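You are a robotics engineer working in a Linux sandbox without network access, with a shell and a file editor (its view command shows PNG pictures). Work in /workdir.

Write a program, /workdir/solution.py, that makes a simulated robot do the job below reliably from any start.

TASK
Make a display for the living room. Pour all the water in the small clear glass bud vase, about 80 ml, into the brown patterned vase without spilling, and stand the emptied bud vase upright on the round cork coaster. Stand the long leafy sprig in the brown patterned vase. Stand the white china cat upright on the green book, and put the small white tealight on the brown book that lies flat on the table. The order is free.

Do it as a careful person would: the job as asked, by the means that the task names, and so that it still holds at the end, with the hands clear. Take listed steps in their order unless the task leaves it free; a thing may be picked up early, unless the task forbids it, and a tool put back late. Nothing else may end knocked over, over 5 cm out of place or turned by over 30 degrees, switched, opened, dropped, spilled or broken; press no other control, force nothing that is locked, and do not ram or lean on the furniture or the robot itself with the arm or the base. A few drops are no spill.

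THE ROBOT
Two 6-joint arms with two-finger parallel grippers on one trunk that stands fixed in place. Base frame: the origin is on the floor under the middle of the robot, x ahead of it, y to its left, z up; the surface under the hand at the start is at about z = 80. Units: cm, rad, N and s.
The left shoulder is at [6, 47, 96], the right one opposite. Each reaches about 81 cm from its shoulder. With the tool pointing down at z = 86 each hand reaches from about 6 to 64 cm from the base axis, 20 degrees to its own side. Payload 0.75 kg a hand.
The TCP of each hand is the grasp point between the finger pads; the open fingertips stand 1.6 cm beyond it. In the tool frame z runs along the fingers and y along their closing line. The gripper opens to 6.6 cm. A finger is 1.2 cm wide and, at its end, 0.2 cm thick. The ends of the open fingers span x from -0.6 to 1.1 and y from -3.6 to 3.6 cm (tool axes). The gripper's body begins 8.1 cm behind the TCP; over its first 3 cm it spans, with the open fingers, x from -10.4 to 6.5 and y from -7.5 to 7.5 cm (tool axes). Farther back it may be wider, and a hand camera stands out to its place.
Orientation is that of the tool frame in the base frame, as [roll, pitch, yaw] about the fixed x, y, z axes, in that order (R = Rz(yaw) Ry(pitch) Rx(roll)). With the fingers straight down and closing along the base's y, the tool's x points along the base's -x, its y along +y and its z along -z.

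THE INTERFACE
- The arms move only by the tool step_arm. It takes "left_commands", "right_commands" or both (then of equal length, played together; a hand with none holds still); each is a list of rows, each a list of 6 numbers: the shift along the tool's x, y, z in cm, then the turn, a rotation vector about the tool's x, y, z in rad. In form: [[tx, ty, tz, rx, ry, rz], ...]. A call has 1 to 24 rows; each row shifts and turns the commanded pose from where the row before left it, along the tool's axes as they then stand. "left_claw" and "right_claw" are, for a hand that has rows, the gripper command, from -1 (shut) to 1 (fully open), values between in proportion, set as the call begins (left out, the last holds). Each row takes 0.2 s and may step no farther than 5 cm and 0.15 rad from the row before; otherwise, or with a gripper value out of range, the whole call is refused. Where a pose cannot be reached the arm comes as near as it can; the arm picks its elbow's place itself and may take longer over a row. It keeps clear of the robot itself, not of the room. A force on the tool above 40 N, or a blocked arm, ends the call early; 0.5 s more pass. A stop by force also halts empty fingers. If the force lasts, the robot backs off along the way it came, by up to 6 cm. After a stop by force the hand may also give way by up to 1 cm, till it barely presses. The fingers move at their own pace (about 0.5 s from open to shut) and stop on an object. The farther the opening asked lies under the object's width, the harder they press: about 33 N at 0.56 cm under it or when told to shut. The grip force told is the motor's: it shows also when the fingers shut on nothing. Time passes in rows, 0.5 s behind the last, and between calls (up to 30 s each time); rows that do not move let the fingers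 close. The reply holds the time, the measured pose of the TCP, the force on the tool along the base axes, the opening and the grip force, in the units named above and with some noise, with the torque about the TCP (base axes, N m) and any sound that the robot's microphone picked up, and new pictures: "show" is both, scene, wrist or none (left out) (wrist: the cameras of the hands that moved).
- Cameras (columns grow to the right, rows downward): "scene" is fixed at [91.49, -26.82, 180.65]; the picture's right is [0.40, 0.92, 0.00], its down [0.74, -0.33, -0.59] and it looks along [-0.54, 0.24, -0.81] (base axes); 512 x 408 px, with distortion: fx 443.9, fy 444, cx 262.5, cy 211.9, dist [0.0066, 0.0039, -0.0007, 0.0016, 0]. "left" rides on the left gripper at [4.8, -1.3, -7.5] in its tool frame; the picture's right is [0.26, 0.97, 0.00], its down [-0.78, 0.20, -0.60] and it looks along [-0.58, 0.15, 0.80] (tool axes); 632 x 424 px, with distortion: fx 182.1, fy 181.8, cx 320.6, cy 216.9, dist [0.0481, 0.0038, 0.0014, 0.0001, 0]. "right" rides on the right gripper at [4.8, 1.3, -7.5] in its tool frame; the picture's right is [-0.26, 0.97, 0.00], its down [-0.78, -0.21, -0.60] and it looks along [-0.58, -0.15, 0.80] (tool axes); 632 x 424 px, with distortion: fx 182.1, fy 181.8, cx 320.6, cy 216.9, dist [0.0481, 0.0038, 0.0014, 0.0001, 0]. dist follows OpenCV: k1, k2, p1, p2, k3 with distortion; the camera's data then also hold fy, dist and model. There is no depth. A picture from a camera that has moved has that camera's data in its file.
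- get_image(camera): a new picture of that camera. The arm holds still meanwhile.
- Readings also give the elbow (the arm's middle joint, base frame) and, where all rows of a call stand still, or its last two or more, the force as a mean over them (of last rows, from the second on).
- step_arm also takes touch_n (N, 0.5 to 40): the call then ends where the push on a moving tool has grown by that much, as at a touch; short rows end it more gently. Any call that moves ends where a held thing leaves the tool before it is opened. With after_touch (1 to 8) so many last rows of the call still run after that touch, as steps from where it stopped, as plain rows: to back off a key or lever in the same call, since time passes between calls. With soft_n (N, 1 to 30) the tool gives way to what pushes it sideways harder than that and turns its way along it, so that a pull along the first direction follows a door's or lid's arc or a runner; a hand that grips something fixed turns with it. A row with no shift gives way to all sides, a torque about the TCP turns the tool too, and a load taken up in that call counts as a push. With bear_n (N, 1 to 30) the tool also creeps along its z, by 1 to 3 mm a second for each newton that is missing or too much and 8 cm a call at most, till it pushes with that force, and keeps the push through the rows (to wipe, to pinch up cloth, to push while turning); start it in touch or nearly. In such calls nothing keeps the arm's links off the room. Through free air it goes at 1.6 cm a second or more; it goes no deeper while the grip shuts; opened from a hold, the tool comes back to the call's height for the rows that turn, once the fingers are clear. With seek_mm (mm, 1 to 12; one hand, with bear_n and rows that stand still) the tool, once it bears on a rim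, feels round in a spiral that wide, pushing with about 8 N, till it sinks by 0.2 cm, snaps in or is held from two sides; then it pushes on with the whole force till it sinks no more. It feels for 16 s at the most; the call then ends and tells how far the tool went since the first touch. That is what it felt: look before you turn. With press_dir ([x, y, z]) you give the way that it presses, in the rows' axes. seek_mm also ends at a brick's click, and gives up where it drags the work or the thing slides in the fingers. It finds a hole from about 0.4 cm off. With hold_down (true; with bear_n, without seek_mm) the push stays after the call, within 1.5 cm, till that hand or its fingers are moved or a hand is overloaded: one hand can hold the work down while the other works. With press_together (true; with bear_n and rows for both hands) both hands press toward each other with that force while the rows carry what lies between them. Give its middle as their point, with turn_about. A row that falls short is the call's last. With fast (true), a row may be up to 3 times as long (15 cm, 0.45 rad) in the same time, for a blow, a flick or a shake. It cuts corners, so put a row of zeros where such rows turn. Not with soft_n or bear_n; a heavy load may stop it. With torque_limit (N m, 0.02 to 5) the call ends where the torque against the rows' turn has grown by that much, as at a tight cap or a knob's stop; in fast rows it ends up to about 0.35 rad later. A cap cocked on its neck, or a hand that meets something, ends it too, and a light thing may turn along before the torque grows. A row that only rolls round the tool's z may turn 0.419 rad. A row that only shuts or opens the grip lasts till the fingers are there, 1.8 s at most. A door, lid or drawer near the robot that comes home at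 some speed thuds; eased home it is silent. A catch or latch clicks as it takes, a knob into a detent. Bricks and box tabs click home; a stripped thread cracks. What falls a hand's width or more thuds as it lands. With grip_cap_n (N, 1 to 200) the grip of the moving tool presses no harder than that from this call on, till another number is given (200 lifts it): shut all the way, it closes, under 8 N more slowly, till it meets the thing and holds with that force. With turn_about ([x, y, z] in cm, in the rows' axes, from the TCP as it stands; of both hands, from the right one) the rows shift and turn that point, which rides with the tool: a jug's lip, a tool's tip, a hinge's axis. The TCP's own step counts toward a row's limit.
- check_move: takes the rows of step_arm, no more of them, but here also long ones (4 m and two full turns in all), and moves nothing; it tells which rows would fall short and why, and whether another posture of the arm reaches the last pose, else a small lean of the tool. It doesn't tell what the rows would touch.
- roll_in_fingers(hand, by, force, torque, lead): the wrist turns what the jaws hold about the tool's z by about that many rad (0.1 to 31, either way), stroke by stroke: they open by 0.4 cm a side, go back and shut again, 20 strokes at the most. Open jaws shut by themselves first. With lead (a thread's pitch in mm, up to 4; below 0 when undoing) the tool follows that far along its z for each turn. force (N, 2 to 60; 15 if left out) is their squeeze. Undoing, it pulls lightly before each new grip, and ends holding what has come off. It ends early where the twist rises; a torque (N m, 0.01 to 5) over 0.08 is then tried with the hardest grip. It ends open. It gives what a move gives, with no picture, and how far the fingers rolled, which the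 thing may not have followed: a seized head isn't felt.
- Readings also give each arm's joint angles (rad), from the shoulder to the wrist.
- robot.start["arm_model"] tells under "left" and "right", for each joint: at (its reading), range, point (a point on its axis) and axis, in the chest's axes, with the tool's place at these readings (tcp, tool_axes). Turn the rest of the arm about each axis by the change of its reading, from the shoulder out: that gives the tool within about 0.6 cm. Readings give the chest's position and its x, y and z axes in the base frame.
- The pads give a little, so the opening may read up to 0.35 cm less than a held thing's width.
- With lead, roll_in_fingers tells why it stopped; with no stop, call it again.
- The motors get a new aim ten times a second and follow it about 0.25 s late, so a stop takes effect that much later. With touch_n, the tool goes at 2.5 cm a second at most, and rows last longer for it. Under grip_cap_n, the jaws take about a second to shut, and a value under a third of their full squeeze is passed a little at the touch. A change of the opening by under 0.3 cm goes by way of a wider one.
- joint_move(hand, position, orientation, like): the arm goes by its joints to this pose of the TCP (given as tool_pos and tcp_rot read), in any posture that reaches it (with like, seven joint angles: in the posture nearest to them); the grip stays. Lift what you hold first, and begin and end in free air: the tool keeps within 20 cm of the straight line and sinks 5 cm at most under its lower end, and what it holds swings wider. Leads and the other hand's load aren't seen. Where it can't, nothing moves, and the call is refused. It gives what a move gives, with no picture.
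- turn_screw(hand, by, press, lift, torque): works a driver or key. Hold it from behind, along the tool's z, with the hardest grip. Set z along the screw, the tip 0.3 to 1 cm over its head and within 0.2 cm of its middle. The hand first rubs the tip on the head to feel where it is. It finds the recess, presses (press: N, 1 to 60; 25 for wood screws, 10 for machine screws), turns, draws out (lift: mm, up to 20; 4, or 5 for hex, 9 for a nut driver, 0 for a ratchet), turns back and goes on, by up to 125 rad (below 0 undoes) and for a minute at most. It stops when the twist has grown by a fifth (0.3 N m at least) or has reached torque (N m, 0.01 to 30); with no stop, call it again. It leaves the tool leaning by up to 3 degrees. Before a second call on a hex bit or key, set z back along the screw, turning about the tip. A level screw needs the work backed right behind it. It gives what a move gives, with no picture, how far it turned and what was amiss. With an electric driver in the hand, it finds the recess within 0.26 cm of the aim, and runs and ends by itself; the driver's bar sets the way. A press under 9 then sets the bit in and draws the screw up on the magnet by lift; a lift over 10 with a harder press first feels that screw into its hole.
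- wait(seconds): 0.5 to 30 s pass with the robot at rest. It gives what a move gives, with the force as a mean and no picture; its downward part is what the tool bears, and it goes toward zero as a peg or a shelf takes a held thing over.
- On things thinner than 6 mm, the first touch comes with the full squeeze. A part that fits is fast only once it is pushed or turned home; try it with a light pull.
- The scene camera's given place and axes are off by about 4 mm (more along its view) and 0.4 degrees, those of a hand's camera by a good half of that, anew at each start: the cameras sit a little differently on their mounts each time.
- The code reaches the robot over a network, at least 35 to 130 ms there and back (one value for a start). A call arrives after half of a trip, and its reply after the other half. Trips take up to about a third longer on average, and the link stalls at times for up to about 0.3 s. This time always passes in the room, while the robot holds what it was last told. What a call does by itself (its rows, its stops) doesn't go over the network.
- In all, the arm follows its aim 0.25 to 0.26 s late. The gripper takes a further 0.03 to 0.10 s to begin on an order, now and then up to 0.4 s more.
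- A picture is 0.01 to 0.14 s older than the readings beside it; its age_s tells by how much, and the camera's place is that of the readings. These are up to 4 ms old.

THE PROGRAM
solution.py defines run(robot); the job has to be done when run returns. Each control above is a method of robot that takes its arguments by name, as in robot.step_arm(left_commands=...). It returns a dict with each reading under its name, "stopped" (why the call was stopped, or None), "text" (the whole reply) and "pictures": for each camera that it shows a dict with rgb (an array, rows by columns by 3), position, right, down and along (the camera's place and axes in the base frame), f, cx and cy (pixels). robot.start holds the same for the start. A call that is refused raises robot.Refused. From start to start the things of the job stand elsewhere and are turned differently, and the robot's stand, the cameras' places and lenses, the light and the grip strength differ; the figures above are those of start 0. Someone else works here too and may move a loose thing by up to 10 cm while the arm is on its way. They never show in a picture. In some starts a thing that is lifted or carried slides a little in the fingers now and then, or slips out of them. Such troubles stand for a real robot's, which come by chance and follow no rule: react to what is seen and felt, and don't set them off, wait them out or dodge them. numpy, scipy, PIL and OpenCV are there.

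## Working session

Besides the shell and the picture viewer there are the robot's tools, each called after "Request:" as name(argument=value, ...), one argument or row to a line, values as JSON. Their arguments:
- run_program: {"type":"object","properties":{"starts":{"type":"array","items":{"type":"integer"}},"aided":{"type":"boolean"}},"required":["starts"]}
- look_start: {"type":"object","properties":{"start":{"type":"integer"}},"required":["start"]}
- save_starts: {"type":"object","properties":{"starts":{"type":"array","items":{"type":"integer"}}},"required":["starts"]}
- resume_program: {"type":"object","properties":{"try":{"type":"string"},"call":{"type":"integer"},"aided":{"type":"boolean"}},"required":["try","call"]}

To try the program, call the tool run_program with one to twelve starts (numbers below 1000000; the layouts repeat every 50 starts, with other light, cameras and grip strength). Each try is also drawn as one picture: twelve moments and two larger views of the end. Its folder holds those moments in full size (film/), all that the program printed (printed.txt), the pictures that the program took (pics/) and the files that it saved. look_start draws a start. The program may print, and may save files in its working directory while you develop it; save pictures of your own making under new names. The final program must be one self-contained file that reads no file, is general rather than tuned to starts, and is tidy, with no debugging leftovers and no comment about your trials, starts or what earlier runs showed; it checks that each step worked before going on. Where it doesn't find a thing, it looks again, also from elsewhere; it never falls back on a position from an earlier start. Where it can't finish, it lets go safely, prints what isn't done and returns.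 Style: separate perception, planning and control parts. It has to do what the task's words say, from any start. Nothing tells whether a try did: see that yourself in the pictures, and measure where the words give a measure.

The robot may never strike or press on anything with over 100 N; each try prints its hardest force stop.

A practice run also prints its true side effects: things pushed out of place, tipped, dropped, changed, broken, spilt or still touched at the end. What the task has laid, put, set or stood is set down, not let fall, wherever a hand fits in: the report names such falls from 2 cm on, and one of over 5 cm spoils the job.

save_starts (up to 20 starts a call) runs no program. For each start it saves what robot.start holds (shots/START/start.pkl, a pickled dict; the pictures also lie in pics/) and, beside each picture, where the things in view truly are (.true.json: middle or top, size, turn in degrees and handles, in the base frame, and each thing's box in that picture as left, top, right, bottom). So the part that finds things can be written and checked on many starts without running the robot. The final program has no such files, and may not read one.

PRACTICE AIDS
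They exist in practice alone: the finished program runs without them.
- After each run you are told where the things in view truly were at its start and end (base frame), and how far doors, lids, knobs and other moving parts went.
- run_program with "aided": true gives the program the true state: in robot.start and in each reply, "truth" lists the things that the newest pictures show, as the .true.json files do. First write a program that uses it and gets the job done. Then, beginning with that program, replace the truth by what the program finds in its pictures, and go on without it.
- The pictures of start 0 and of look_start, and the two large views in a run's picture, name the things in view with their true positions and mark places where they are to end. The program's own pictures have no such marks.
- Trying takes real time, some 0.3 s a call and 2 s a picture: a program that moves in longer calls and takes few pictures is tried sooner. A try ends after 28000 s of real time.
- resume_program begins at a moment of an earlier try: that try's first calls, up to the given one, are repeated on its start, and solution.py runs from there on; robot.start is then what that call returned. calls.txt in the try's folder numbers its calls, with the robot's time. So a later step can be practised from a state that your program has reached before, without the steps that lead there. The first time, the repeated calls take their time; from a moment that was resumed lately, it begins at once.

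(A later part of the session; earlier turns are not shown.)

```bash
cd /workdir && cat src/b_camera.py src/d_planning.py
```

```text
# =====================================================================================
# Perception: pictures and calibration
# =====================================================================================

# Cross-sections of one finger in tool axes: z, the least and greatest x, and the thickness.
FINGER = np.array([[1.6, -0.1, 0.9, 0.2], [0.0, -0.6, 1.3, 0.8], [-4.0, -1.9, 2.25, 2.1],
                   [-4.8, -2.2, 2.95, 2.6], [-6.0, -2.5, 2.95, 2.8], [-7.0, -2.5, 2.3, 2.8]])


class View:
    """A picture with its camera: `source` is "scene" or the side of the hand that carries it."""

    def __init__(self, source, picture, readings):
        self.source = source
        self.rgb = picture["rgb"]
        self.size = np.array(self.rgb.shape[1::-1])
        self.matrix = np.array([[picture["f"], 0, picture["cx"]],
                                [0, picture.get("fy", picture["f"]), picture["cy"]], [0, 0, 1.0]])
        self.dist = np.array(picture.get("dist", np.zeros(5)), float)
        u, _, vt = np.linalg.svd(np.array([picture["right"], picture["down"], picture["along"]], float).T)
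        self.position, self.axes = np.array(picture["position"], float), u @ vt
        self.told = self.position, self.axes
        self.joints = {s: from_reading(s, readings[s + "_joint angles"]) for s in SIDES}
        self.openings = {s: readings[s + "_opening"] for s in SIDES}
        if source != "scene":
            self.tool = NOMINAL[source].forward(self.joints[source])
        self.free = np.ones(self.rgb.shape[:2], np.uint8)

    def depth(self, points):
        return (np.asarray(points, float) - self.position) @ self.axes[:, 2]

    def project(self, points):
        local = (np.asarray(points, float) - self.position) @ self.axes
        z = np.maximum(local[..., 2], 1e-3)
        x, y = np.clip(local[..., 0] / z, -4, 4), np.clip(local[..., 1] / z, -4, 4)
        k1, k2, p1, p2, k3 = self.dist
        r2 = x * x + y * y
        gain = 1 + r2 * (k1 + r2 * (k2 + r2 * k3))
        u = x * gain + 2 * p1 * x * y + p2 * (r2 + 2 * x * x)
        v = y * gain + p1 * (r2 + 2 * y * y) + 2 * p2 * x * y
        pixels = np.stack([u, v], -1) * np.diag(self.matrix)[:2] + self.matrix[:2, 2]
        return np.where(local[..., 2:] > 1e-3, pixels, -1e4)

    def rays(self, pixels):
        pixels = np.asarray(pixels, float)
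        flat = cv2.undistortPointsIter(pixels.reshape(-1, 1, 2), self.matrix, self.dist, None, None,
                                       (cv2.TERM_CRITERIA_COUNT, 20, 0)).reshape(-1, 2)
        return unit(np.c_[flat, np.ones(len(flat))] @ self.axes.T).reshape(pixels.shape[:-1] + (3,))

    def on_level(self, pixels, z):
        rays = self.rays(pixels)
        return self.position + rays * (z - self.position[2]) / np.minimum(rays[..., 2:], -1e-6)

    def pixel_size(self, points):
        """How many cm a pixel spans at these points, across the line of sight."""
        distance = norm(np.asarray(points, float) - self.position)
        return np.sqrt(distance * np.maximum(self.depth(points), 1e-3)) / self.matrix[0, 0]

    def blot(self, mask, corners, margin=3):
        """Clear the picture of a convex body in `mask`."""
        corners = corners[self.depth(corners) > 0.05]
        if len(corners) >= 3:
            hull = cv2.convexHull(np.rint(self.project(corners)).astype(np.int32))
            cv2.fillConvexPoly(mask, hull, 0)
            cv2.polylines(mask, [hull], True, 0, 2 * margin)

    def mask_robot(self, chains):
        """Mark the pixels that the robot's own arms and fingers cover."""
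        self.free = np.ones(self.rgb.shape[:2], np.uint8)
        for side, chain in chains.items():
            position, axes = chain.forward(self.joints[side])
            for piece in finger_pieces(self.openings[side]):
                self.blot(self.free, position + piece @ axes.T)
            if side != self.source:
                for piece in arm_pieces(chain, self.joints[side]):
                    self.blot(self.free, piece)


def sample(image, pixels, smooth=True):
    """The image's values at any array of pixel positions; zero outside of it."""
    flat = np.asarray(pixels, np.float32).reshape(-1, 2)
    padded = np.concatenate([flat, np.zeros((-len(flat) % 512, 2), np.float32)]).reshape(-1, 512, 2)
    values = cv2.remap(image, padded, None, cv2.INTER_LINEAR if smooth else cv2.INTER_NEAREST)
    return values.reshape((-1,) + image.shape[2:])[:len(flat)].reshape(np.shape(pixels)[:-1] + image.shape[2:])


def blur(image, sigma):
    return cv2.GaussianBlur(image, (0, 0), sigma)


def masked_blur(image, mask, sigma):
    weight = blur(mask, sigma) + 1e-4
    if image.ndim == 3:
        return blur(image * mask[..., None], sigma) / weight[..., None]
    return blur(image * mask, sigma) / weight


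def level_grid(x_range, y_range, step, z):
    x, y = np.meshgrid(np.arange(*x_range, step), np.arange(*y_range, step), indexing="ij")
    return np.stack([x, y, np.full_like(x, z)], -1)


class Calibration:
    """The errors of the joint readings and of the camera mounts, found by bundle adjustment.

    Parameters: shift and turn of the scene camera; then for each arm the errors of its chain
    and the shift and turn of its camera in tool axes.
    """

    ARM_SPREAD = np.r_[0.02, 0.007, 0.007, [0.05] * 3, [0.15] * 3, [0.005] * 2, [0.2] * 3, [0.003] * 3]
    SPREAD = np.r_[[0.6] * 3, [0.008] * 3, ARM_SPREAD, ARM_SPREAD]
    OWN = {"scene": slice(0, 6), "right": slice(6, 23), "left": slice(23, 40)}

    def __init__(self):
        self.values = np.zeros(len(self.SPREAD))

    @property
    def chains(self):
        return {side: Chain(side, self.values[self.OWN[side]]) for side in SIDES}

    def camera_pose(self, view, values):
        position, axes = view.told
        own = values[self.OWN[view.source]]
        if view.source == "scene":
            return position + own[:3], from_rotvec(own[3:]) @ axes
        tcp, tool = Chain(view.source, own).forward(view.joints[view.source])
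        read_tcp, read_tool = view.tool
        return (tcp + tool @ (read_tool.T @ (position - read_tcp) + own[11:14]),
                tool @ from_rotvec(own[14:]) @ read_tool.T @ axes)

    def correct(self, view):
        view.position, view.axes = self.camera_pose(view, self.values)
        view.mask_robot(self.chains)
        return view

    def fit(self, views):
        """Refine the parameters on pictures of the table; tell whether they now agree."""
        for step, search, tolerance in ((0.4, 16, 3.0), (0.2, 6, 1.0)):
            for view in views:
                self.correct(view)
            points, bare, sightings = track_texture(views, step, search)
            if len(points) < 30:
                return False
            agreeing = self.adjust(views, points, bare, *sightings, tolerance)
        for view in views:
            self.correct(view)
        sources = np.array([view.source for view in views])[sightings[0]]
        self.stats = [(len(agreeing[sources == s]), agreeing[sources == s].mean()) for s in ("scene",) + SIDES]
        return all(agreeing[sources == s].sum() >= 60 and agreeing[sources == s].mean() > 0.55 for s in SIDES)

    def pose_jacobian(self, views):
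        poses = [self.camera_pose(view, self.values) for view in views]
        jacobian = np.zeros((len(views), 6, len(self.values)))
        for n, (view, (position, axes)) in enumerate(zip(views, poses)):
            for k in range(len(self.values))[self.OWN[view.source]]:
                moved, turned = self.camera_pose(view, self.values + 1e-5 * np.eye(len(self.values))[k])
                jacobian[n, :, k] = np.r_[moved - position, to_rotvec(turned @ axes.T)] / 1e-5
        return np.array([p for p, _ in poses]), np.array([a for _, a in poses]), jacobian

    def adjust(self, views, points, bare, view_of, point_of, rays, whiten, tolerance, rounds=14):
        """Robust Gauss-Newton over the parameters and the tracked points; `bare` ones lie on the table."""
        count = len(self.values)
        for k in range(rounds):
            positions, axes, pose_jacobian = self.pose_jacobian(views)
            ray = np.einsum("nab,nb->na", axes[view_of], rays)
            slope = ray[:, :2] / ray[:, 2:]
            reach = ray * ((points[point_of, 2] - positions[view_of, 2]) / ray[:, 2])[:, None]
            error = np.einsum("nab,nb->na", whiten, (positions[view_of] + reach - points[point_of])[:, :2])
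            motion = np.concatenate([np.tile(np.eye(3), (len(ray), 1, 1)), np.cross(reach[:, None], np.eye(3))], 2)
            by_value = whiten @ (motion[:, :2] - slope[..., None] * motion[:, 2:]) @ pose_jacobian[view_of]
            by_point = whiten @ np.concatenate([np.tile(-np.eye(2), (len(ray), 1, 1)), slope[..., None]], 2)
            scale = tolerance * max(1.5, 10 * 0.7**k)
            weight = (1 + (error**2).sum(1) / scale**2) ** (-1.0 if k < rounds // 2 else -2.0)

            weighted = by_point.transpose(0, 2, 1) * weight[:, None, None]
            point_hessian = np.tile(0.05 * np.eye(3), (len(points), 1, 1))
            point_gradient, coupling = np.zeros((len(points), 3)), np.zeros((len(points), 3, count))
            np.add.at(point_hessian, point_of, weighted @ by_point)
            np.add.at(point_gradient, point_of, np.einsum("nab,nb->na", weighted, error))
            np.add.at(coupling, point_of, weighted @ by_value)
            height = points[:, 2] - TABLE
            band = tolerance * max(0.1, 0.6 * 0.75**k)
            pull = 0.02 + bare * 0.5 / band**2 / (1 + (height / np.where(height > 0, band, 3 * band))**2)**2
            point_hessian[:, 2, 2] += pull
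            point_gradient[:, 2] += pull * height

            solved = np.linalg.solve(point_hessian, np.concatenate([coupling, point_gradient[..., None]], 2))
            flat = (by_value * weight[:, None, None]).reshape(-1, count).T
            reduced = coupling.reshape(-1, count).T @ solved.reshape(-1, count + 1)
            hessian = flat @ by_value.reshape(-1, count) - reduced[:, :-1] + np.diag(self.SPREAD**-2.0)
            gradient = flat @ error.ravel() - reduced[:, -1] + self.values / self.SPREAD**2
            change = -np.linalg.solve(hessian, gradient)
            self.values = self.values + change
            points = points - solved[..., -1] - solved[..., :-1] @ change
        self.points = points; self.bare = bare
        return weight > 0.3


def table_texture(view, grid):
    """A picture laid onto the table: its fine detail, the cm that a pixel spans (inf: not seen), and where it is bare."""
    pixels = view.project(grid)
    slant = norm(grid - view.position) / abs(view.position[2] - TABLE)
    footprint = view.pixel_size(grid) * slant
    seen = (sample(view.free, pixels, False) * (footprint < 0.7) * (slant < 3)).astype(np.float32)
    image = sample(np.log(view.rgb.astype(np.float32) + 12), pixels)
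    detail = masked_blur(image, seen, 1.0) - masked_blur(image, seen, 4.0)
    grey = detail.mean(-1, keepdims=True)
    hue = blur(image - image.mean(-1, keepdims=True), 1.0)
    usual = np.median(hue[seen > 0], 0) if seen.any() else 0
    bare = (norm(hue - usual) < 0.13) & (np.abs(grey[..., 0]) < 0.12)
    return (grey + 1.5 * (detail - grey)) * seen[..., None], np.where(seen > 0, footprint, np.inf), bare


def track_texture(views, step, search, half=9):
    """Match patches of the table between views.

    Gives the patches' places and, for each sighting, the view, the patch, the ray in camera
    axes and a matrix that weighs an error by how sharply the patch shows it.
    """
    grid = level_grid((22, 95), (-66, 60), step, TABLE)
    textures, footprints, bareness = zip(*(table_texture(view, grid) for view in views))
    kernel = np.ones((2 * half + 5,) * 2, np.uint8)
    footprints = np.array([np.where(cv2.erode(np.isfinite(f).astype(np.uint8), kernel, borderValue=0), f, np.inf)
                           for f in footprints])
    sharpest = footprints.argmin(0)
    tensor = np.zeros(grid.shape[:2] + (3,), np.float32)
    for k, texture in enumerate(textures):
        gx, gy = np.gradient(texture, axis=(0, 1))
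        products = np.stack([(gx * gx).sum(-1), (gx * gy).sum(-1), (gy * gy).sum(-1)], -1)
        tensor[sharpest == k] = cv2.blur(products, (2 * half + 1,) * 2)[sharpest == k]
    a, b, c = np.moveaxis(tensor, -1, 0)
    cornerness = ((a + c) / 2 - np.hypot((a - c) / 2, b)) * (np.isfinite(footprints).sum(0) >= 3)
    padded = [cv2.copyMakeBorder(t, *[search] * 4, cv2.BORDER_CONSTANT) for t in textures]

    points, bare, sightings, cell = [], [], [], int(2.8 / step)
    for top, left in np.ndindex(grid.shape[0] // cell, grid.shape[1] // cell):
        block = cornerness[top * cell:(top + 1) * cell, left * cell:(left + 1) * cell]
        if block.max() <= 0:
            continue
        i, j = np.add(np.unravel_index(block.argmax(), block.shape), (top * cell, left * cell))
        patch = textures[sharpest[i, j]][i - half:i + half + 1, j - half:j + half + 1]
        found = [(sharpest[i, j], np.zeros(2), 0.98)]
        for k in np.flatnonzero(np.isfinite(footprints[:, i, j])):
            if k != sharpest[i, j]:
                window = padded[k][i - half:i + half + 2 * search + 1, j - half:j + half + 2 * search + 1]
                shift, likeness = best_match(window, patch)
                if likeness > 0.65:
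                    found.append((k, shift * step, likeness))
        if len(found) < 3:
            continue
        strength, directions = np.linalg.eigh(np.array([[a[i, j], b[i, j]], [b[i, j], c[i, j]]]) / (a + c)[i, j])
        whiten = (directions * np.sqrt(np.abs(np.where(strength < 0.12, 0.1 * strength, strength)))).T
        for k, shift, likeness in found:
            noise = 0.03 + 0.1 * footprints[k, i, j] + 0.15 * (1 - likeness)
            ray = (grid[i, j] + np.r_[shift, 0] - views[k].position) @ views[k].axes
            sightings.append((k, len(points), ray, whiten / noise))
        points.append(grid[i, j])
        bare.append(bareness[sharpest[i, j]][i - half:i + half + 1, j - half:j + half + 1].mean() > 0.98)
    return np.array(points), np.array(bare), [np.array(column) for column in zip(*sightings)]


def best_match(window, patch):
    """Where a patch fits best, from the window's middle and to a fraction of a pixel, and how well."""
    score = cv2.matchTemplate(window, patch, cv2.TM_CCOEFF_NORMED)
    _, peak, _, (j, i) = cv2.minMaxLoc(score)
    if not (0 < i < score.shape[0] - 1 and 0 < j < score.shape[1] - 1):
        return np.zeros(2), 0.0
    s = score[i - 1:i + 2, j - 1:j + 2]
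    cross = (s[2, 2] + s[0, 0] - s[2, 0] - s[0, 2]) / 4
    curvature = [[2 * peak - s[2, 1] - s[0, 1] + 1e-3, -cross], [-cross, 2 * peak - s[1, 2] - s[1, 0] + 1e-3]]
    fraction = np.linalg.lstsq(curvature, [(s[2, 1] - s[0, 1]) / 2, (s[1, 2] - s[1, 0]) / 2], rcond=None)[0]
    return np.array([i, j]) - np.array(score.shape) // 2 + np.clip(fraction, -1, 1), peak


# =====================================================================================
# Planning: the robot's shape, clearance and paths
# =====================================================================================

# Boxes (x, y and z ranges): in tool axes from the TCP, and in link or forearm axes from the wrist.
HAND_BOXES = [((-3.4, 3.2), (-7.5, 7.5), (-10.6, -7.6)), ((3.0, 6.5), (-2.6, 2.6), (-10.6, -7.0)),
              ((-11.3, -3.0), (-2.4, 2.4), (-14.0, -9.0)), ((-3.2, 3.2), (-3.2, 3.2), (-13.5, -10.6))]
LINK_BOXES = [((-3.6, 2.2), (-3.0, 3.0), (-1.5, 7.0))]
FOREARM_BOXES = [((-2.6, 2.6), (-3.3, 3.3), (-13.0, 1.5)), ((-2.6, 2.6), (-2.6, 2.6), (-32.0, -13.0))]
UPPER_ARM_BOX = ((-3.5, 3.5), (-4.5, 4.5), (-8.0, 33.0))
HAND_POINTS = np.concatenate([box_points(box, 2.4) for box in HAND_BOXES])
LINK_POINTS = np.concatenate([box_points(box, 3.0) for box in LINK_BOXES])
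FOREARM_POINTS = np.concatenate([box_points(box, 3.5) for box in FOREARM_BOXES])


def finger_section(z, opening, sign):
    low, high, thickness = (np.interp(-z, -FINGER[:, 0], FINGER[:, k]) for k in (1, 2, 3))
    return np.array([[x, sign * (opening / 2 + y), z] for x in (low, high) for y in (0.0, thickness)])


def finger_pieces(opening):
    """Both fingers as convex pieces, each given by its corners in tool axes."""
    return [np.concatenate([finger_section(a, opening, sign), finger_section(b, opening, sign)])
            for sign in (-1, 1) for a, b in zip(FINGER[:-1, 0], FINGER[1:, 0])]


def finger_points(opening):
    return np.concatenate([finger_section(z, opening, sign) for sign in (-1, 1) for z in np.linspace(1.6, -7, 8)])


def arm_pieces(chain, q, spacing=np.inf):
    """The arm and the gripper's body as boxes, each given by points in the base frame."""
    elbow, wrist, forearm, link, tool = chain.frames(q)
    upper = turn(2, q[0]) @ turn(1, q[1] + 0.1)
    groups = ((HAND_BOXES, wrist + HAND * tool[:, 2], tool), (LINK_BOXES, wrist, link),
              (FOREARM_BOXES, wrist, forearm), ([UPPER_ARM_BOX], chain.shoulder, upper))
    return [origin + box_points(box, spacing) @ axes.T for boxes, origin, axes in groups for box in boxes]


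class Column:
    """An upright round obstacle, given by its foot and its radius at a list of heights."""

    def __init__(self, foot, profile):
        self.foot, self.profile = np.array(foot, np.float32), np.array(profile, float)

    def distance(self, points):
        heights, radii = self.profile.T
        x, y, z = np.moveaxis(points - self.foot, -1, 0)
        beside, above = np.sqrt(x * x + y * y) - np.interp(z, heights, radii), z - heights[-1]
        return np.where((beside > 0) & (above > 0), np.sqrt(beside**2 + above**2), np.maximum(beside, above))


class Block:
    """An obstacle shaped like a box, given in the axes of a pose."""

    def __init__(self, pose, box):
        self.half_size = np.ptp(box, axis=1).astype(np.float32) / 2
        self.middle, self.axes = pose.place(np.mean(box, 1))[0].astype(np.float32), pose.axes.astype(np.float32)

    def distance(self, points):
        x, y, z = np.moveaxis(np.abs((points - self.middle) @ self.axes) - self.half_size, -1, 0)
        return np.maximum(np.maximum(x, y), z)


def block(*box):
    return Block(standing(np.zeros(3)), box)


def obstacle(name, pose):
    """The room that a thing takes up."""
    if name in ROUND and pose.axes[2, 2] > 0.98:
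        return Column(pose.position, ROUND[name])
    points = surface(name)
    return Block(pose, np.c_[points.min(0), points.max(0)])


class Space:
    """What one arm has to keep clear of, with the opening of its fingers and what they hold.

    The fingers and the load may come right down to the `obstacles` named in `touchable`.
    """

    def __init__(self, chain, obstacles, opening, load=(), touchable=()):
        self.chain, self.obstacles, self.touchable = chain, obstacles, touchable
        self.tips = np.concatenate([finger_points(opening), np.reshape(load, (-1, 3))])

    def clearance(self, q):
        """The least distance to any obstacle for each row of joint angles; -inf if out of reach."""
        q = np.reshape(q, (-1, 6))
        least = np.full(len(q), -np.inf)
        valid = np.flatnonzero(np.isfinite(q).all(1))
        for first in range(0, len(valid), 100):
            rows = valid[first:first + 100]
            _, wrist, forearm, link, tool = self.chain.frames(q[rows])
            tcp = wrist + HAND * tool[..., 2]
            parts = ((self.tips, tcp, tool), (HAND_POINTS, tcp, tool), (LINK_POINTS, wrist, link),
                     (FOREARM_POINTS, wrist, forearm))
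            points = np.concatenate([Pose(origin, axes).place(local) for local, origin, axes in parts], 1)
            points = points.astype(np.float32)
            least[rows] = np.min([shape.distance(points[:, len(self.tips) * (name in self.touchable):]).min(1)
                                  for name, shape in self.obstacles.items()], 0)
        return least

    def rate(self, tools, enough=2.0):
        """Joint angles for tool poses, and a cost: 0 is easy and well clear, inf cannot be done."""
        q = self.chain.inverse(*tools)
        clearance = self.clearance(q)
        margin = np.minimum(q - JOINT_LOW, JOINT_HIGH - q).min(-1)
        cost = (np.maximum(0, enough - clearance)**2 + 0.15 * np.abs(q[:, 3]) + 0.03 * np.abs(q[:, 5])
                + 3 * np.maximum(0, 0.25 - margin) + 3 * np.maximum(0, 0.55 - q[:, 2]))
        return q, np.where(clearance > 0.4, cost, np.inf)


def travel(chain, a, b):
    """A measure in cm of how far the hand goes between joint angles."""
    change = np.abs(np.asarray(b) - a)
    return np.maximum(norm(chain.forward(b)[0] - chain.forward(a)[0]), (change * [30, 30, 30, 12, 16, 10]).max(-1))


def joint_line(chain, a, b, spacing=1.5):
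    return np.linspace(a, b, 2 + int(travel(chain, a, b) / spacing))


def joint_leg(chain, a, b):
    """A joint line on which a stretched arm turns shoulder and elbow one after the other, lifting first."""
    if (b[1] - a[1]) * (b[2] - a[2]) >= 0 or min(a[2], b[2]) >= STRETCHED:
        return joint_line(chain, a, b)
    first, last = a + np.clip((np.minimum([a[2], b[2]], STRETCHED) - a[2]) / (b[2] - a[2]), 0, 1)[:, None] * (b - a)
    corner = (first + last) / 2
    corner[1:3] = np.minimum(first, last)[1:3]
    points = [a, first, corner, last, b]
    return np.concatenate([joint_line(chain, p, q) for p, q in zip(points[:-1], points[1:])])


def tool_line(chain, q, goal, spacing=0.5):
    """Joint angles along a straight line of the TCP, or None if the arm cannot follow it smoothly."""
    position, axes = chain.forward(q)
    shift, rotation = goal.position - position, to_rotvec(goal.axes @ axes.T)
    share = np.linspace(0, 1, 2 + int(max(norm(shift), 15 * norm(rotation)) / spacing))[1:, None]
    return tool_path(chain, q, Pose(position + share * shift, from_rotvec(share * rotation) @ axes))


def tool_path(chain, q, tools):
    """Joint angles from `q` on through a dense list of poses, or None if the arm cannot follow them smoothly."""
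    path = [q]
    for position, axes in zip(*tools):
        path.append(chain.inverse(position, axes, path[-1]))
        if not np.abs(path[-1] - path[-2]).max() < 0.3:
            return None


def plan_transit(space, start, goal, upright=None, wanted=2.5, needed=0.5):
    """A joint path with the best clearance that a search over one or two way points finds.

    `upright` is a direction in tool axes that has to stay close to the vertical on the way.
    """
    chain, rng = space.chain, np.random.default_rng(0)
    ends = space.clearance([start, goal])

    def rate(points, floor):
        path = np.concatenate([joint_leg(chain, a, b) for a, b in zip(points[:-1], points[1:])])
        gone = np.r_[0, np.cumsum(travel(chain, path[:-1], path[1:]))]
        cost = 0.004 * gone[-1]
        if upright is not None:
            cost += 8 * max(0.0, np.arccos(min(1.0, (chain.forward(path)[1] @ upright)[:, 2].min())) - 0.15)
        if -cost <= floor:
            return -np.inf, -np.inf, path
        due = np.minimum(wanted, np.minimum(ends[0] + 0.3 * gone, ends[1] + 0.3 * (gone[-1] - gone)))
        for stride in (5, 1):
            found = space.clearance(path[::stride])
            score = min(0.0, (found - due[::stride]).min()) - cost
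            if score <= floor:
                return -np.inf, -np.inf, path
        return score, (found - np.minimum(due - 0.2, needed)).min(), path

    def way_point(share, spread):
        q = start + share * (goal - start)
        position, axes = chain.forward(q)
        if upright is not None:
            axes = swing(axes @ upright, UP) @ axes
        shifted = position + spread * (rng.normal(size=3) * [7, 7, 6] + 12 * UP - 6 * heading(q[0]))
        return chain.inverse(shifted, turn(2, chain.outward(shifted) - chain.outward(position)) @ axes, q)

    best = rate([start, goal], -np.inf)
    enough = -0.2 - 0.007 * travel(chain, start, goal)
    for attempt in range(500):
        if best[0] > enough or (attempt > 120 and best[1] >= 0 and best[0] > enough - 0.006 * attempt):
            break
        shares = [rng.uniform(0, 1)] if attempt % 2 else [rng.uniform(0, 0.3), rng.uniform(0.7, 1)]
        vias = [way_point(share, rng.uniform(0.02, 0.4 + min(1.0, attempt / 60))) for share in shares]
        if np.isfinite(vias).all():
            best = max(best, rate([start, *vias, goal], best[0]), key=lambda rated: rated[0])
    return best[2] if best[1] >= 0 else None
```

```bash
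cd /workdir && cat src/d_plans.py src/e_control.py
```

```text
# =====================================================================================
# Planning: grasps, places and the pour
# =====================================================================================

PAD = np.array([0.37, 0.0, 0.4])


def degrees(*arguments):
    return np.radians(np.arange(*arguments))


def pinch(point, axes, pad=PAD):
    """Tool poses that bring a spot between the pads to a point."""
    return Pose(point - axes @ pad, axes)


def cat_grasps(chain, cat):
    """From above on the head, with the jaws on its front and back or on its sides."""
    closing, lean = combinations(degrees(0, 360, 90), degrees(-50, 51, 10))
    axes = cat.axes @ turn(2, closing - np.pi / 2) @ turn(1, np.pi - lean)
    return pinch(cat.place(CAT_HEAD + [0, 0, 0.4])[0], axes, PAD * [1, 0, 0]), 0.6 * lean**2 + 0.2 * np.cos(closing)**2


def tealight_grasps(chain, tealight):
    yaw, pitch, roll = combinations(degrees(-90, 91, 10), degrees(35, 91, 5), [0, np.pi])
    axes = tool_axes(chain.outward(tealight.position) + yaw, pitch, roll)
    return pinch(tealight.position + 0.95 * UP, axes, [0.37, 0, 0.9]), np.pi / 2 - pitch + 0.3 * np.abs(yaw)


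def bud_grasps(chain, bud):
    yaw, pitch = combinations(degrees(-70, 71, 10), degrees(15, 51, 5))
    axes = tool_axes(chain.outward(bud.position) + yaw, pitch)
    return pinch(bud.position + 10.2 * UP, axes, PAD * [1, 0, 0]), 1.5 * np.abs(pitch - 0.4) + 0.3 * np.abs(yaw)


def stem_grasps(sprig, distances, leans):
    """With the fingertips on the table beside the stem, at these distances from its end."""
    along, lean, tip, flip = combinations(distances, leans, degrees(-30, 31, 5), [0, np.pi])
    axes = turn(2, bearing(-sprig.axes[:, 2])) @ turn(0, tip) @ turn(1, np.pi - lean) @ turn(2, flip)
    corners = np.concatenate([finger_section(1.6, 2 * STEM_RADIUS, sign) for sign in (-1, 1)])
    tools = pinch(sprig.position + along[:, None] * sprig.axes[:, 2], axes, [0.37, 0, 1.5])
    return tools.shifted((TABLE - tools.place(corners)[..., 2].min(1))[:, None] * UP), 10 * tip**2 + lean**2, along


def pour_path(vase, held, tool_heading, way):
    """Tool poses that tip the bud vase over the vase's mouth, and the tilt at each.

    The bud vase turns about the level line along `tool_heading`, to one side or the other.
    """
    tilt = degrees(0, 143, 2)
    keys = np.array([[0, 11, 1.5], [30, 7, 2.6], [55, 2.6, 2.4], [72, 1.0, 1.2], [90, 0.8, 0.8], [142, 0.2, 0.7]])
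    short, above = (np.interp(tilt, np.radians(keys[:, 0]), keys[:, k]) for k in (1, 2))
    axis = way * heading(np.array(tool_heading))
    toward = np.cross(axis, UP)
    upright = swing(held.axes[:, 2], UP)
    axes = from_rotvec(tilt[:, None] * axis) @ turn(2, tool_heading - bearing(upright[:, 2])) @ upright
    spout = vase.position + (VASE[-1, 0] + above[:, None]) * UP - short[:, None] * toward
    lip = spout - BUD[-1, 1] * (np.cos(tilt)[:, None] * toward - np.sin(tilt)[:, None] * UP)
    return pinch(lip, axes, held.place(BUD[-1, 0] * UP)[0]), tilt


def insert_path(vase, held, spin, lean, depth):
    """Tool poses that lower the sprig's cut end down the middle of the vase, righting the sprig on the way."""
    below = np.linspace(-2.0, depth, 50)
    tilt = np.sign(lean) * np.minimum(abs(lean), np.arctan2(0.9, np.maximum(below, 0)))
    forward = turn(2, spin - bearing(held.axes[2]))
    axes = from_rotvec(-tilt[:, None] * heading(np.array(spin + np.pi / 2))) @ forward
    return Pose(vase.position + (VASE[-1, 0] - below[:, None]) * UP, axes) * held.inverse()


# =====================================================================================
# Control: the arms
# =====================================================================================

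class Interrupted(Trouble):
    """The robot ended a move early: it met something, or lost what it held."""


class Arm:
    """Moves one arm along paths of joint readings, making up for its sag and friction."""

    LEVERS = np.array([50, 50, 40, 15, 20, 5])

    def __init__(self, rig, side):
        self.rig, self.side = rig, side
        self.nominal = NOMINAL[side]
        self.aim = self.wanted = None
        self.direction, self.trim = np.zeros(6), np.zeros(6)
        self.payload = 0.0

    @property
    def chain(self):
        return self.rig.calibration.chains[self.side]

    @property
    def joints(self):
        return from_reading(self.side, self.rig.readings[self.side + "_joint angles"])

    @property
    def pose(self):
        return Pose(*self.chain.forward(self.joints))

    @property
    def opening(self):
        return self.rig.readings[self.side + "_opening"]

    def lag(self, q):
        """How far each joint sags under the arm's weight, and how far friction lets it trail."""
        elbow, wrist, _, _, tool = self.nominal.frames(q)
        ahead = heading(q[0])
        masses = ((0.45 * elbow + 0.55 * wrist, 0.32), (0.15 * elbow + 0.85 * wrist, 0.41),
                  (wrist + tool @ [-1.3, 0, 9.6], 0.82), (wrist + HAND * tool[:, 2], self.payload))
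        on_elbow = sum(0.0981 * mass * (centre - elbow) @ ahead for centre, mass in masses)
        on_shoulder = on_elbow + 0.0981 * (1.95 + self.payload) * (elbow - self.nominal.shoulder) @ ahead
        sag = [0, 0.19 * on_shoulder, 0.1 * on_elbow, 0, 0, 0]
        friction = [0.15, 0.5 + 0.09 * abs(on_shoulder), 0.45, 0.18, 0.25, 0.17]
        return np.radians(sag), np.radians(friction)

    def lean(self, step):
        """Note which way each joint has to be pushed against its friction."""
        self.direction = np.clip(self.direction + step / 0.001, -1, 1)
        if self.wanted[2] < STRETCHED and self.direction[1] * self.direction[2] < 0:
            self.direction[1 if 2 * abs(step[1]) < abs(step[2]) else 2] = 0

    def aim_for(self, q):
        """The joint command that should bring the arm from its last wanted angles to `q`."""
        self.lean(q - self.wanted)
        self.wanted = q
        sag, friction = self.lag(q)
        return q - sag + self.direction * friction + self.trim

    def anchor(self):
        """Make the robot's commanded pose a known one again, about where the arm stands."""
        self.wanted, self.direction, self.trim = self.joints, np.zeros(6), np.zeros(6)
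        aim = self.aim_for(self.wanted)
        position, axes = self.nominal.forward(aim)
        self.rig.call("joint_move", hand=self.side, position=position.tolist(), like=to_reading(self.side, aim),
                      orientation=Rotation.from_matrix(axes).as_euler("xyz").tolist())
        self.aim = aim

    def send(self, aims, **options):
        rows = []
        for aim in aims:
            (start, start_axes), (end, end_axes) = self.nominal.forward(self.aim), self.nominal.forward(aim)
            pieces = 1 + int(max(norm(end - start) / 4.8, norm(to_rotvec(start_axes.T @ end_axes)) / 0.145))
            for q in np.linspace(self.aim, aim, pieces + 1)[1:]:
                end, end_axes = self.nominal.forward(q)
                rows.append(np.r_[start_axes.T @ (end - start), to_rotvec(start_axes.T @ end_axes)].tolist())
                start, start_axes = end, end_axes
            self.aim = aim
        for first in range(0, len(rows), 24):
            reply = self.rig.call("step_arm", **{self.side + "_commands": rows[first:first + 24]}, **options)
            if reply["stopped"]:
                self.aim = None
                raise Interrupted(f"the {self.side} arm was stopped: {reply['stopped']}")

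    def follow(self, path, speed=16.0):
        """Go along a joint path, starting and stopping each call gently; `speed` is in cm a second."""
        if self.aim is None:
            self.anchor()
        path = np.concatenate([[self.wanted], path[1:]])
        gone = np.r_[0, np.cumsum(travel(self.nominal, path[:-1], path[1:]) + 1e-9)]
        rows = gone[-1] / (0.2 * speed)
        calls = 1 + int(rows / 21)
        count = int(rows / calls) + 3
        pace = np.minimum(np.minimum(np.arange(count), np.arange(count)[::-1]) + 0.6, 3)
        for call in range(calls):
            marks = (call + np.cumsum(pace) / pace.sum()) / calls * gone[-1]
            steps = np.stack([np.interp(marks, gone, column) for column in path.T], 1)
            self.send([self.aim_for(q) for q in steps])

    def slide(self, goal, speed=6.0):
        """Move the TCP along a straight line to a pose."""
        if self.aim is None:
            self.anchor()
        path = tool_line(self.chain, self.wanted, goal)
        if path is None:
            raise Trouble(f"the {self.side} arm cannot follow a straight line")
        self.follow(path, speed)

    def settle(self, tolerance=0.15, tries=2):
        """Work off what is left of the error at the end of a path."""
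        for _ in range(tries):
            error = self.wanted - self.joints
            off = np.abs(error * self.LEVERS) > tolerance
            if not off.any():
                break
            self.lean(off * error)
            self.trim = np.clip(self.trim + 0.6 * off * error, -0.015, 0.015)
            self.send([self.aim_for(self.wanted)])

    def grip(self, opening, rows=4, **options):
        if self.aim is None:
            self.anchor()
        claw = float(np.clip(2 * opening / FULL_OPENING - 1, -1, 1))
        self.send([self.aim] * rows, **{self.side + "_claw": claw}, **options)


class Rig:
    """The link to the robot: its latest readings, its arms and its calibrated cameras."""

    def __init__(self, robot):
        self.robot = robot
        self.readings = dict(robot.start)
        self.calibration = Calibration()
        self.arms = {side: Arm(self, side) for side in SIDES}

    def call(self, name, **arguments):
        try:
            reply = getattr(self.robot, name)(**arguments)
        except self.robot.Refused as refusal:
            raise Trouble(f"the robot refused {name}: {refusal}") from refusal
        self.readings.update(reply)
        return reply

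    def look(self, source):
        picture = self.call("get_image", camera=source)["pictures"][source]
        return self.calibration.correct(View(source, picture, self.readings))
```

```bash
cd /workdir && cat dev/base_dev.py dev/devjob.py dev/exp7.py dev/mk.sh dev/lib.py dev/show.py dev/mos.py dev/fake.py
```

```text
import pickle,time
np.set_printoptions(precision=2,suppress=True,linewidth=200)
cv2.setNumThreads(1)
NAMES={'bud vase':'bud vase','brown patterned vase':'vase','coaster':'coaster','bay sprig':'sprig','white china cat':'cat','tealight':'tealight'}
def raw_truth(items):
    T={}
    for t in items:
        n=NAMES.get(t['name'],t['name'])
        if n=='book': n='green book' if t['centre'][1]>0 else 'brown book'
        T[n]=t
    return T
def poses_of(T):
    W={}
    for n,t in T.items():
        if not (n=='sprig' or n in BOOKS or n in ROUND or n=='cat'): continue
        c=np.array(t['centre'],float); yaw=np.radians(t.get('yaw',0))
        if n=='sprig':
            R=turn(2,yaw)@turn(0,np.pi/2); W[n]=Pose(at_height(c,80.25)-18*R[:,2]+0.3*R[:,0],R)
        elif n in BOOKS or n in ROUND or n=='cat': W[n]=standing(at_height(c,t['foot_top_z'][0]),yaw)
    return W
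def saved_world(i):
    import json
    T={}
    for cam in ('left','right','scene'): T.update(raw_truth(json.load(open(f'/workdir/shots/{i}/pics/000_{cam}.true.json'))['things']))
    return poses_of(T)
def obstacles_of(W,skip=()):
    O={'table':block((20,130),(-100,100),(0,80)),'stand':block((-20,20),(-60,60),(0,83.5)),'far':block((78,130),(-100,100),(0,108))}
    for s in SIDES: O[s]=Column(at_height(NOMINAL[s].shoulder,80),[(0,9),(12,8),(20,6)])
    for n,p in W.items():
        if n not in skip: O[n]=obstacle(n,p)
    return O
def pack(v): return dict(v.__dict__)
def unpack(d):
    v=View.__new__(View); v.__dict__.update(d); return v

SURVEY=[(50,19,108,85,-100,30),(29,12,112,20,140,-60),(25,38,107,55,-20,-10),(48,48,112,40,120,60),(43,-4,109,25,120,40),(32,0,118,30,140,60),(27,-1,113,45,30,-70),(26,44,114,30,-110,60)]
SURVEY=[SURVEY[k] for k in (0,7,2,3,5,4,1,6)]
def park_q(side): return np.array([INWARD[side]*1.25,-0.45,1.85,0,1.74,0])
class Dev:
    def __init__(s,robot):
        s.rig=Rig(robot); s.T=raw_truth(robot.start['truth']); s.W=poses_of(s.T); s.log=[]; s.held={}; s.calls=[]; s.key='%.1f %.1f'%tuple(robot.start['pictures']['scene']['position'][:2])
        call=s.rig.call
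        def logged(name,**k):
            r=call(name,**k)
            if r.get('stopped'): print('   STOP',r['stopped'],r['t'])
            if name!='get_image': s.calls.append((name,k,{a:b for a,b in r.items() if a not in('pictures','truth')},{a:(b.aim,b.wanted) for a,b in s.rig.arms.items()}))
            if 'truth' in r: s.T.update(raw_truth(r['truth']))
            return r
        s.rig.call=logged
    def shot(s,cam,tag):
        v=s.rig.look(cam); s.log.append((tag,pack(v),dict(s.T))); return v
    def space(s,side,skip=(),opening=None,touch=()):
        a=s.rig.arms[side]; load=()
        if side in s.held: n,h=s.held[side]; load=h.place(surface(n)); skip=skip+(n,)
        return Space(a.chain,obstacles_of(s.W,skip),a.opening if opening is None else opening,load,touch)
    def go(s,side,q,speed=22,upright=None,touch=()):
        a=s.rig.arms[side]; path=plan_transit(s.space(side,touch=touch),a.joints,q,upright)
        if path is None: raise Trouble('no path')
        a.follow(path,speed)
    def survey(s):
        views=[]
        for side in SIDES: s.go(side,park_q(side))
        if s.key in CACHE: s.rig.calibration.values=np.array(CACHE[s.key]); return
        views.append(s.shot('scene','survey'))
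        for side in SIDES:
            ch=NOMINAL[side]
            for x,y,z,pit,roll,yaw in SURVEY:
                p=np.array([x,-INWARD[side]*y,z],float)
                q=ch.inverse(p,tool_axes(ch.outward(p)+INWARD[side]*np.radians(yaw),np.radians(pit),INWARD[side]*np.radians(roll)))
                s.go(side,q); views.append(s.shot(side,'survey'))
            s.go(side,park_q(side))
        ok=s.rig.calibration.fit(views); print('calib',ok)
    def report(s,side,name,tag,pic=True):
        a=s.rig.arms[side]
        if pic: s.shot('scene',tag)
        t=s.T[name]; p=a.pose
        print(f"  {tag}: t {s.rig.readings['t']} open {a.opening} grip {s.rig.readings[side+'_grip_force']} err {p.position-a.chain.forward(a.wanted)[0]} | {name} {t['centre']} tilt {t['tilt']} yaw {t['yaw']} in tool {p.inverse().place(t['centre'])[0]}")
    def update(s):
        old=s.W; s.W=poses_of(s.T)
        for n in s.W:
            if n in old and n not in [h[0] for h in s.held.values()] and norm(old[n].position-s.W[n].position)>0.5: print('  MOVED',n,old[n].position,s.W[n].position)
    def pick(s,side,name,maker,opening,back,lift,check=None,press=0.0):
        a=s.rig.arms[side]; a.grip(opening)
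        for attempt in range(4):
            at=s.W[name]; tools,cost=maker(a.chain,at)[:2]; sp=s.space(side,opening=opening,touch=('table',name))
            pre=tools.backed(back) if name=='bud vase' else tools.shifted(back*UP)
            cost=cost+sp.rate(tools)[1]; qs,c2=s.space(side,opening=opening).rate(pre,1.0); cost=cost+0.3*c2
            for k in np.argsort(cost):
                if not np.isfinite(cost[k]): raise Trouble('no grasp')
                if check is None or check(tools[k].inverse()*at): break
            print(name,'grasp %.2f'%cost[k],'q',qs[k])
            s.go(side,qs[k]); s.shot(side,name+' pre'); s.shot('scene',name+' pre'); s.update()
            if norm(s.W[name].position-at.position)<0.3: break
        tool=tools[k]
        a.slide(tool.shifted(1.2*UP) if name!='bud vase' else tool.backed(1.5)); a.settle(); a.slide(tool.shifted(-press*UP),3)
        a.grip(0,rows=6); s.shot(side,name+' shut'); s.report(side,name,'shut',False)
        s.held[side]=(name,a.pose.inverse()*at); a.payload={'bud vase':0.2,'cat':0.15}.get(name,0)
        a.slide(tool.shifted(lift*UP),4); s.shot(side,name+' lifted'); s.report(side,name,'lifted',False)
    def places(s,side,name,held,target,height,lift):
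        a=s.rig.arms[side]; sp=Space(a.chain,obstacles_of(s.W,(name,)),4.0,held.place(surface(name)),('table',target))
        tools=standing(s.W[target].position+height*UP,degrees(0,360,10))*held.inverse()
        q,cost=sp.rate(tools); qs,c2=sp.rate(tools.shifted(lift*UP)); return tools,qs,cost+0.3*c2
    def place(s,side,target,height,lift,opening):
        a=s.rig.arms[side]; name,held=s.held[side]
        for attempt in range(3):
            tools,qs,cost=s.places(side,name,held,target,height,lift); cost=cost+0.02*travel(a.chain,a.joints,np.nan_to_num(qs)); k=np.argmin(cost); at=s.W[target]
            s.go(side,qs[k],10,held.axes[:,2],touch=('table',)); s.shot(side,name+' above'); s.report(side,name,'above'); s.update()
            if norm(s.W[target].position-at.position)<0.5: break
        a.slide(tools[k].shifted(0.8*UP),4); a.settle(); a.slide(tools[k].shifted(-0.2*UP),2); s.shot(side,name+' down'); s.report(side,name,'down',False); a.payload=0
        a.grip(a.opening+0.6); a.grip(opening); del s.held[side]
        a.slide(tools[k].backed(6).shifted(UP) if name=='bud vase' else tools[k].shifted(6*UP)); s.shot(side,name+' left'); s.report(side,name,'left',False); s.update()
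    def pours(s,held):
        a=s.rig.arms['right']; sp=Space(a.chain,obstacles_of(s.W,('bud vase',)),1.6,held.place(surface('bud vase'))); best=(np.inf,)
        for way in (1,-1):
            for yaw in degrees(-60,61,10):
                tools,tilt=pour_path(s.W['vase'],held,a.chain.outward(s.W['vase'].position)+yaw,way)
                q0=a.chain.inverse(*tools[0])
                path=tool_path(a.chain,q0,tools[1:])
                if path is None: continue
                sp.touchable=(); c1=sp.clearance(path[::3]).min(); sp.touchable=('vase',); c2=sp.clearance(path[::3]).min()
                cost=max(0,2.5-c2)**2+0.1*np.abs(np.diff(path,axis=0)).sum()+3*np.abs(np.diff(path,axis=0)).max()
                if c1>0.3 and c2>1 and cost<best[0]: best=(cost,path,tilt,way,yaw,c1,c2)
        return best
    def pour(s):
        a=s.rig.arms['right']; held=s.held['right'][1]
        for attempt in range(3):
            at=s.W['vase']; best=s.pours(held); print('pour',best[0],best[3:])
            if len(best)==1: raise Trouble('no pour')
            path,tilt=best[1:3]
            s.go('right',path[0],10,held.axes[:,2],touch=('table',)); s.shot('right','pour0'); s.report('right','bud vase','pour0'); s.update()
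            if norm(s.W['vase'].position-at.position)<0.3: break
        last=0
        for d in (74,96,116,142):
            k=d//2; a.follow(path[last:k+1],10 if d<80 else 2.5); last=k
            if d==74: a.settle()
            s.shot('right',f'pour {d}'); s.report('right','bud vase',f'pour {d}',False)
        s.rig.call('wait',seconds=4); s.shot('right','pour end'); a.payload=0.12
        a.follow(path[::-1],8); s.report('right','bud vase','back')
    def insert(s,side):
        a=s.rig.arms[side]; name,held=s.held[side]; vase=s.W['vase']; best=(np.inf,)
        sp=s.space(side,touch=('vase','table')); depth=min(17.7,norm(held.place([0,0,0])[0]-[.37,0,1.5])-0.5)
        for yaw in degrees(-60,61,15):
            for lean in degrees(0,31,10):
                tools=insert_path(vase,held,a.chain.outward(vase.position)+yaw,lean,depth); path=tool_path(a.chain,a.chain.inverse(*tools[0]),tools[1:])
                if path is None: continue
                cost=sp.rate(tools[::7])[1].max()+3*max(0,STRETCHED-path[:,2].min())+0.5*lean
                if cost<best[0]: best=(cost,path,yaw,lean)
        print('insert',best[0],best[2:],depth)
        if len(best)==1: raise Trouble('no insert')
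        path=best[1]
        s.go(side,path[0],12); a.settle(); s.shot(side,'sprig above'); s.report(side,name,'above')
        a.follow(path[:15],4); a.follow(path[14:],5); s.shot(side,'sprig down'); s.report(side,name,'down')
        a.grip(1.2); a.grip(3); del s.held[side]; s.W.pop('sprig'); a.slide(a.pose.backed(7)); s.shot(side,'sprig left'); s.report(side,name,'left')
    def save(s): pickle.dump((s.log,s.rig.calibration.values,s.calls),open('log.pkl','wb'))

def run(robot):
    d=Dev(robot); A=d.rig.arms; del CACHE[d.key if d.key in CACHE else next(iter(CACHE))]
    def cat():
        d.pick('left','cat',cat_grasps,6.6,5,4.5,lambda h:np.isfinite(d.places('left','cat',h,'green book',2.4,2)[2].min()))
        d.place('left','green book',2.4,2,6.0)
    def tea(): d.pick('right','tealight',tealight_grasps,6.0,5,4.5); d.place('right','brown book',2.4,2,5.5)
    def bud():
        d.pick('right','bud vase',bud_grasps,5.0,7,3.5,lambda h:np.isfinite(d.places('right','bud vase',h,'coaster',0.6,2)[2].min()) and np.isfinite(d.pours(h)[0]))
        d.pour(); d.place('right','coaster',0.6,2.5,5.0)
    def sprig(): d.pick('right','sprig',lambda ch,p:stem_grasps(p,[17.3],degrees(0,56,5)),1.6,3,6,press=0.15); d.insert('right')
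    try:
        d.survey(); d.update()
        for side,name,step in (('left','cat',cat),('right','tealight',tea),('right','bud vase',bud),('right','sprig',sprig)):
            for attempt in range(2):
                try: step(); break
                except Interrupted as e:
                    print('INTERRUPTED',[l for l in d.calls[-1][2]['text'].split('\n') if 'sound' in l or 'hear' in l]); d.shot(side,'lost'); d.report(side,name,'lost'); d.held={}; A[side].payload=0
                    d.rig.call('wait',seconds=2); d.report(side,name,'later'); d.update(); A[side].grip(6.6); A[side].slide(A[side].pose.backed(5).shifted(3*UP))
                    if d.T[name]['tilt']>20 and name!='sprig': break
                except Trouble as e: print('TROUBLE',name,e); break
            if side=='left' or name=='sprig': d.go(side,park_q(side))
        d.shot('scene','end')
    except Trouble as e: print('TROUBLE',e); d.shot('scene','trouble')
    finally: d.save(); print('\n'*3+' '*2500)
#!/bin/bash
cd /workdir; cat $(LC_ALL=C ls src/*.py) "$@" > solution.py; python3 -m py_compile solution.py
import sys,glob,os
sys.path.insert(0,'/workdir/dev'); sys.path.insert(0,'/workdir')
for _f in sorted(glob.glob('/workdir/src/*.py'))+['/workdir/dev/base_dev.py']:
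    exec(compile(open(_f).read(),_f,'exec'))
from mos import mosaic
from tools_truth import start as saved_start
import sys,pickle
sys.path.insert(0,'/workdir/dev')
from lib import *
run=sys.argv[1]; pats=sys.argv[2].split(','); src=sys.argv[3].split(',') if len(sys.argv)>3 else None
log=pickle.load(open(f'/workdir/runs/{run}/log.pkl','rb'))[0]
ims=[]
for e in log:
    tag,d=e[0],e[1]
    if any(p in tag for p in pats) and (src is None or d['source'] in src):
        im=d['rgb'].copy(); im=(255*(im/255.)**0.75).astype(np.uint8); cv2.putText(im,tag,(5,20),0,0.6,(255,255,0),2); ims.append(im)
print(len(ims))
mosaic([i[...,::-1] for i in ims[:12]],'/workdir/view/a.png',int(sys.argv[4]) if len(sys.argv)>4 else 3)
import cv2,sys,numpy as np
def mosaic(ims,out,cols=3,scale=1.0,labels=None):
    ims=[cv2.imread(i) if isinstance(i,str) else i for i in ims]
    if scale!=1: ims=[cv2.resize(i,None,fx=scale,fy=scale,interpolation=cv2.INTER_CUBIC if scale>1 else cv2.INTER_AREA) for i in ims]
    h=max(i.shape[0] for i in ims); w=max(i.shape[1] for i in ims)
    rows=-(-len(ims)//cols); M=np.zeros((rows*h,cols*w,3),np.uint8)
    for k,i in enumerate(ims):
        i=np.ascontiguousarray(i.copy())
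        if labels: cv2.putText(i,str(labels[k]),(3,14),0,0.5,(0,255,255),1)
        M[k//cols*h:k//cols*h+i.shape[0],k%cols*w:k%cols*w+i.shape[1]]=i
    cv2.imwrite(out,M)
if __name__=='__main__':
    fs=sys.argv[4:]
    mosaic(fs,sys.argv[1],int(sys.argv[2]),float(sys.argv[3]),[f.split('/')[-1][:-4] for f in fs])
# kinematic stand-in for the robot, to catch programming errors before a try
import sys; sys.path.insert(0,'/workdir/dev'); sys.path.insert(0,'/workdir')
import solution as S, numpy as np, json, os
from tools_truth import start
class Fake:
    class Refused(Exception): pass
    def __init__(s,i):
        s.start=start(i); s.start['truth']=[t for c in ('left','right','scene') for t in json.load(open(f'/workdir/shots/{i}/pics/000_{c}.true.json'))['things']]
        s.r=dict(s.start); s.r.pop('truth'); s.q={k:S.from_reading(k,s.r[k+'_joint angles']) for k in S.SIDES}; s.n=0; s.p=0
    def out(s):
        s.n+=1
        for k in S.SIDES: s.r[k+'_joint angles']=S.to_reading(k,s.q[k]+S.Arm(None,k).lag(s.q[k])[0])
        s.r['stopped']=None; return dict(s.r)
    def joint_move(s,hand,position,orientation,like): s.q[hand]=S.from_reading(hand,like); return s.out()
    def wait(s,seconds): return s.out()
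    def get_image(s,camera): s.p+=1; return {'pictures':s.start['pictures']}
    def step_arm(s,**k):
        for side in S.SIDES:
            for row in k.get(side+'_commands',[]):
                p,A=S.NOMINAL[side].forward(s.q[side]); S.JOINT_LOW-=0.11; S.JOINT_HIGH+=0.11; q=S.NOMINAL[side].inverse(p+A@row[:3],A@S.from_rotvec(row[3:]),s.q[side]); S.JOINT_LOW+=0.11; S.JOINT_HIGH-=0.11
                if not np.isfinite(q).all(): print('!!! unreachable row',s.q[side]); continue
                s.q[side]=q; s.r['t']+=0.2
            if side+'_claw' in k: s.r[side+'_opening']=max(1.0,3.3*(k[side+'_claw']+1))
        return s.out()
if __name__=='__main__':
    os.chdir('/tmp'); S.Calibration.fit=lambda s,v:True
    for i in sys.argv[1:]:
        f=Fake(int(i)); S.run(f); print('calls',f.n,'pics',f.p)
```

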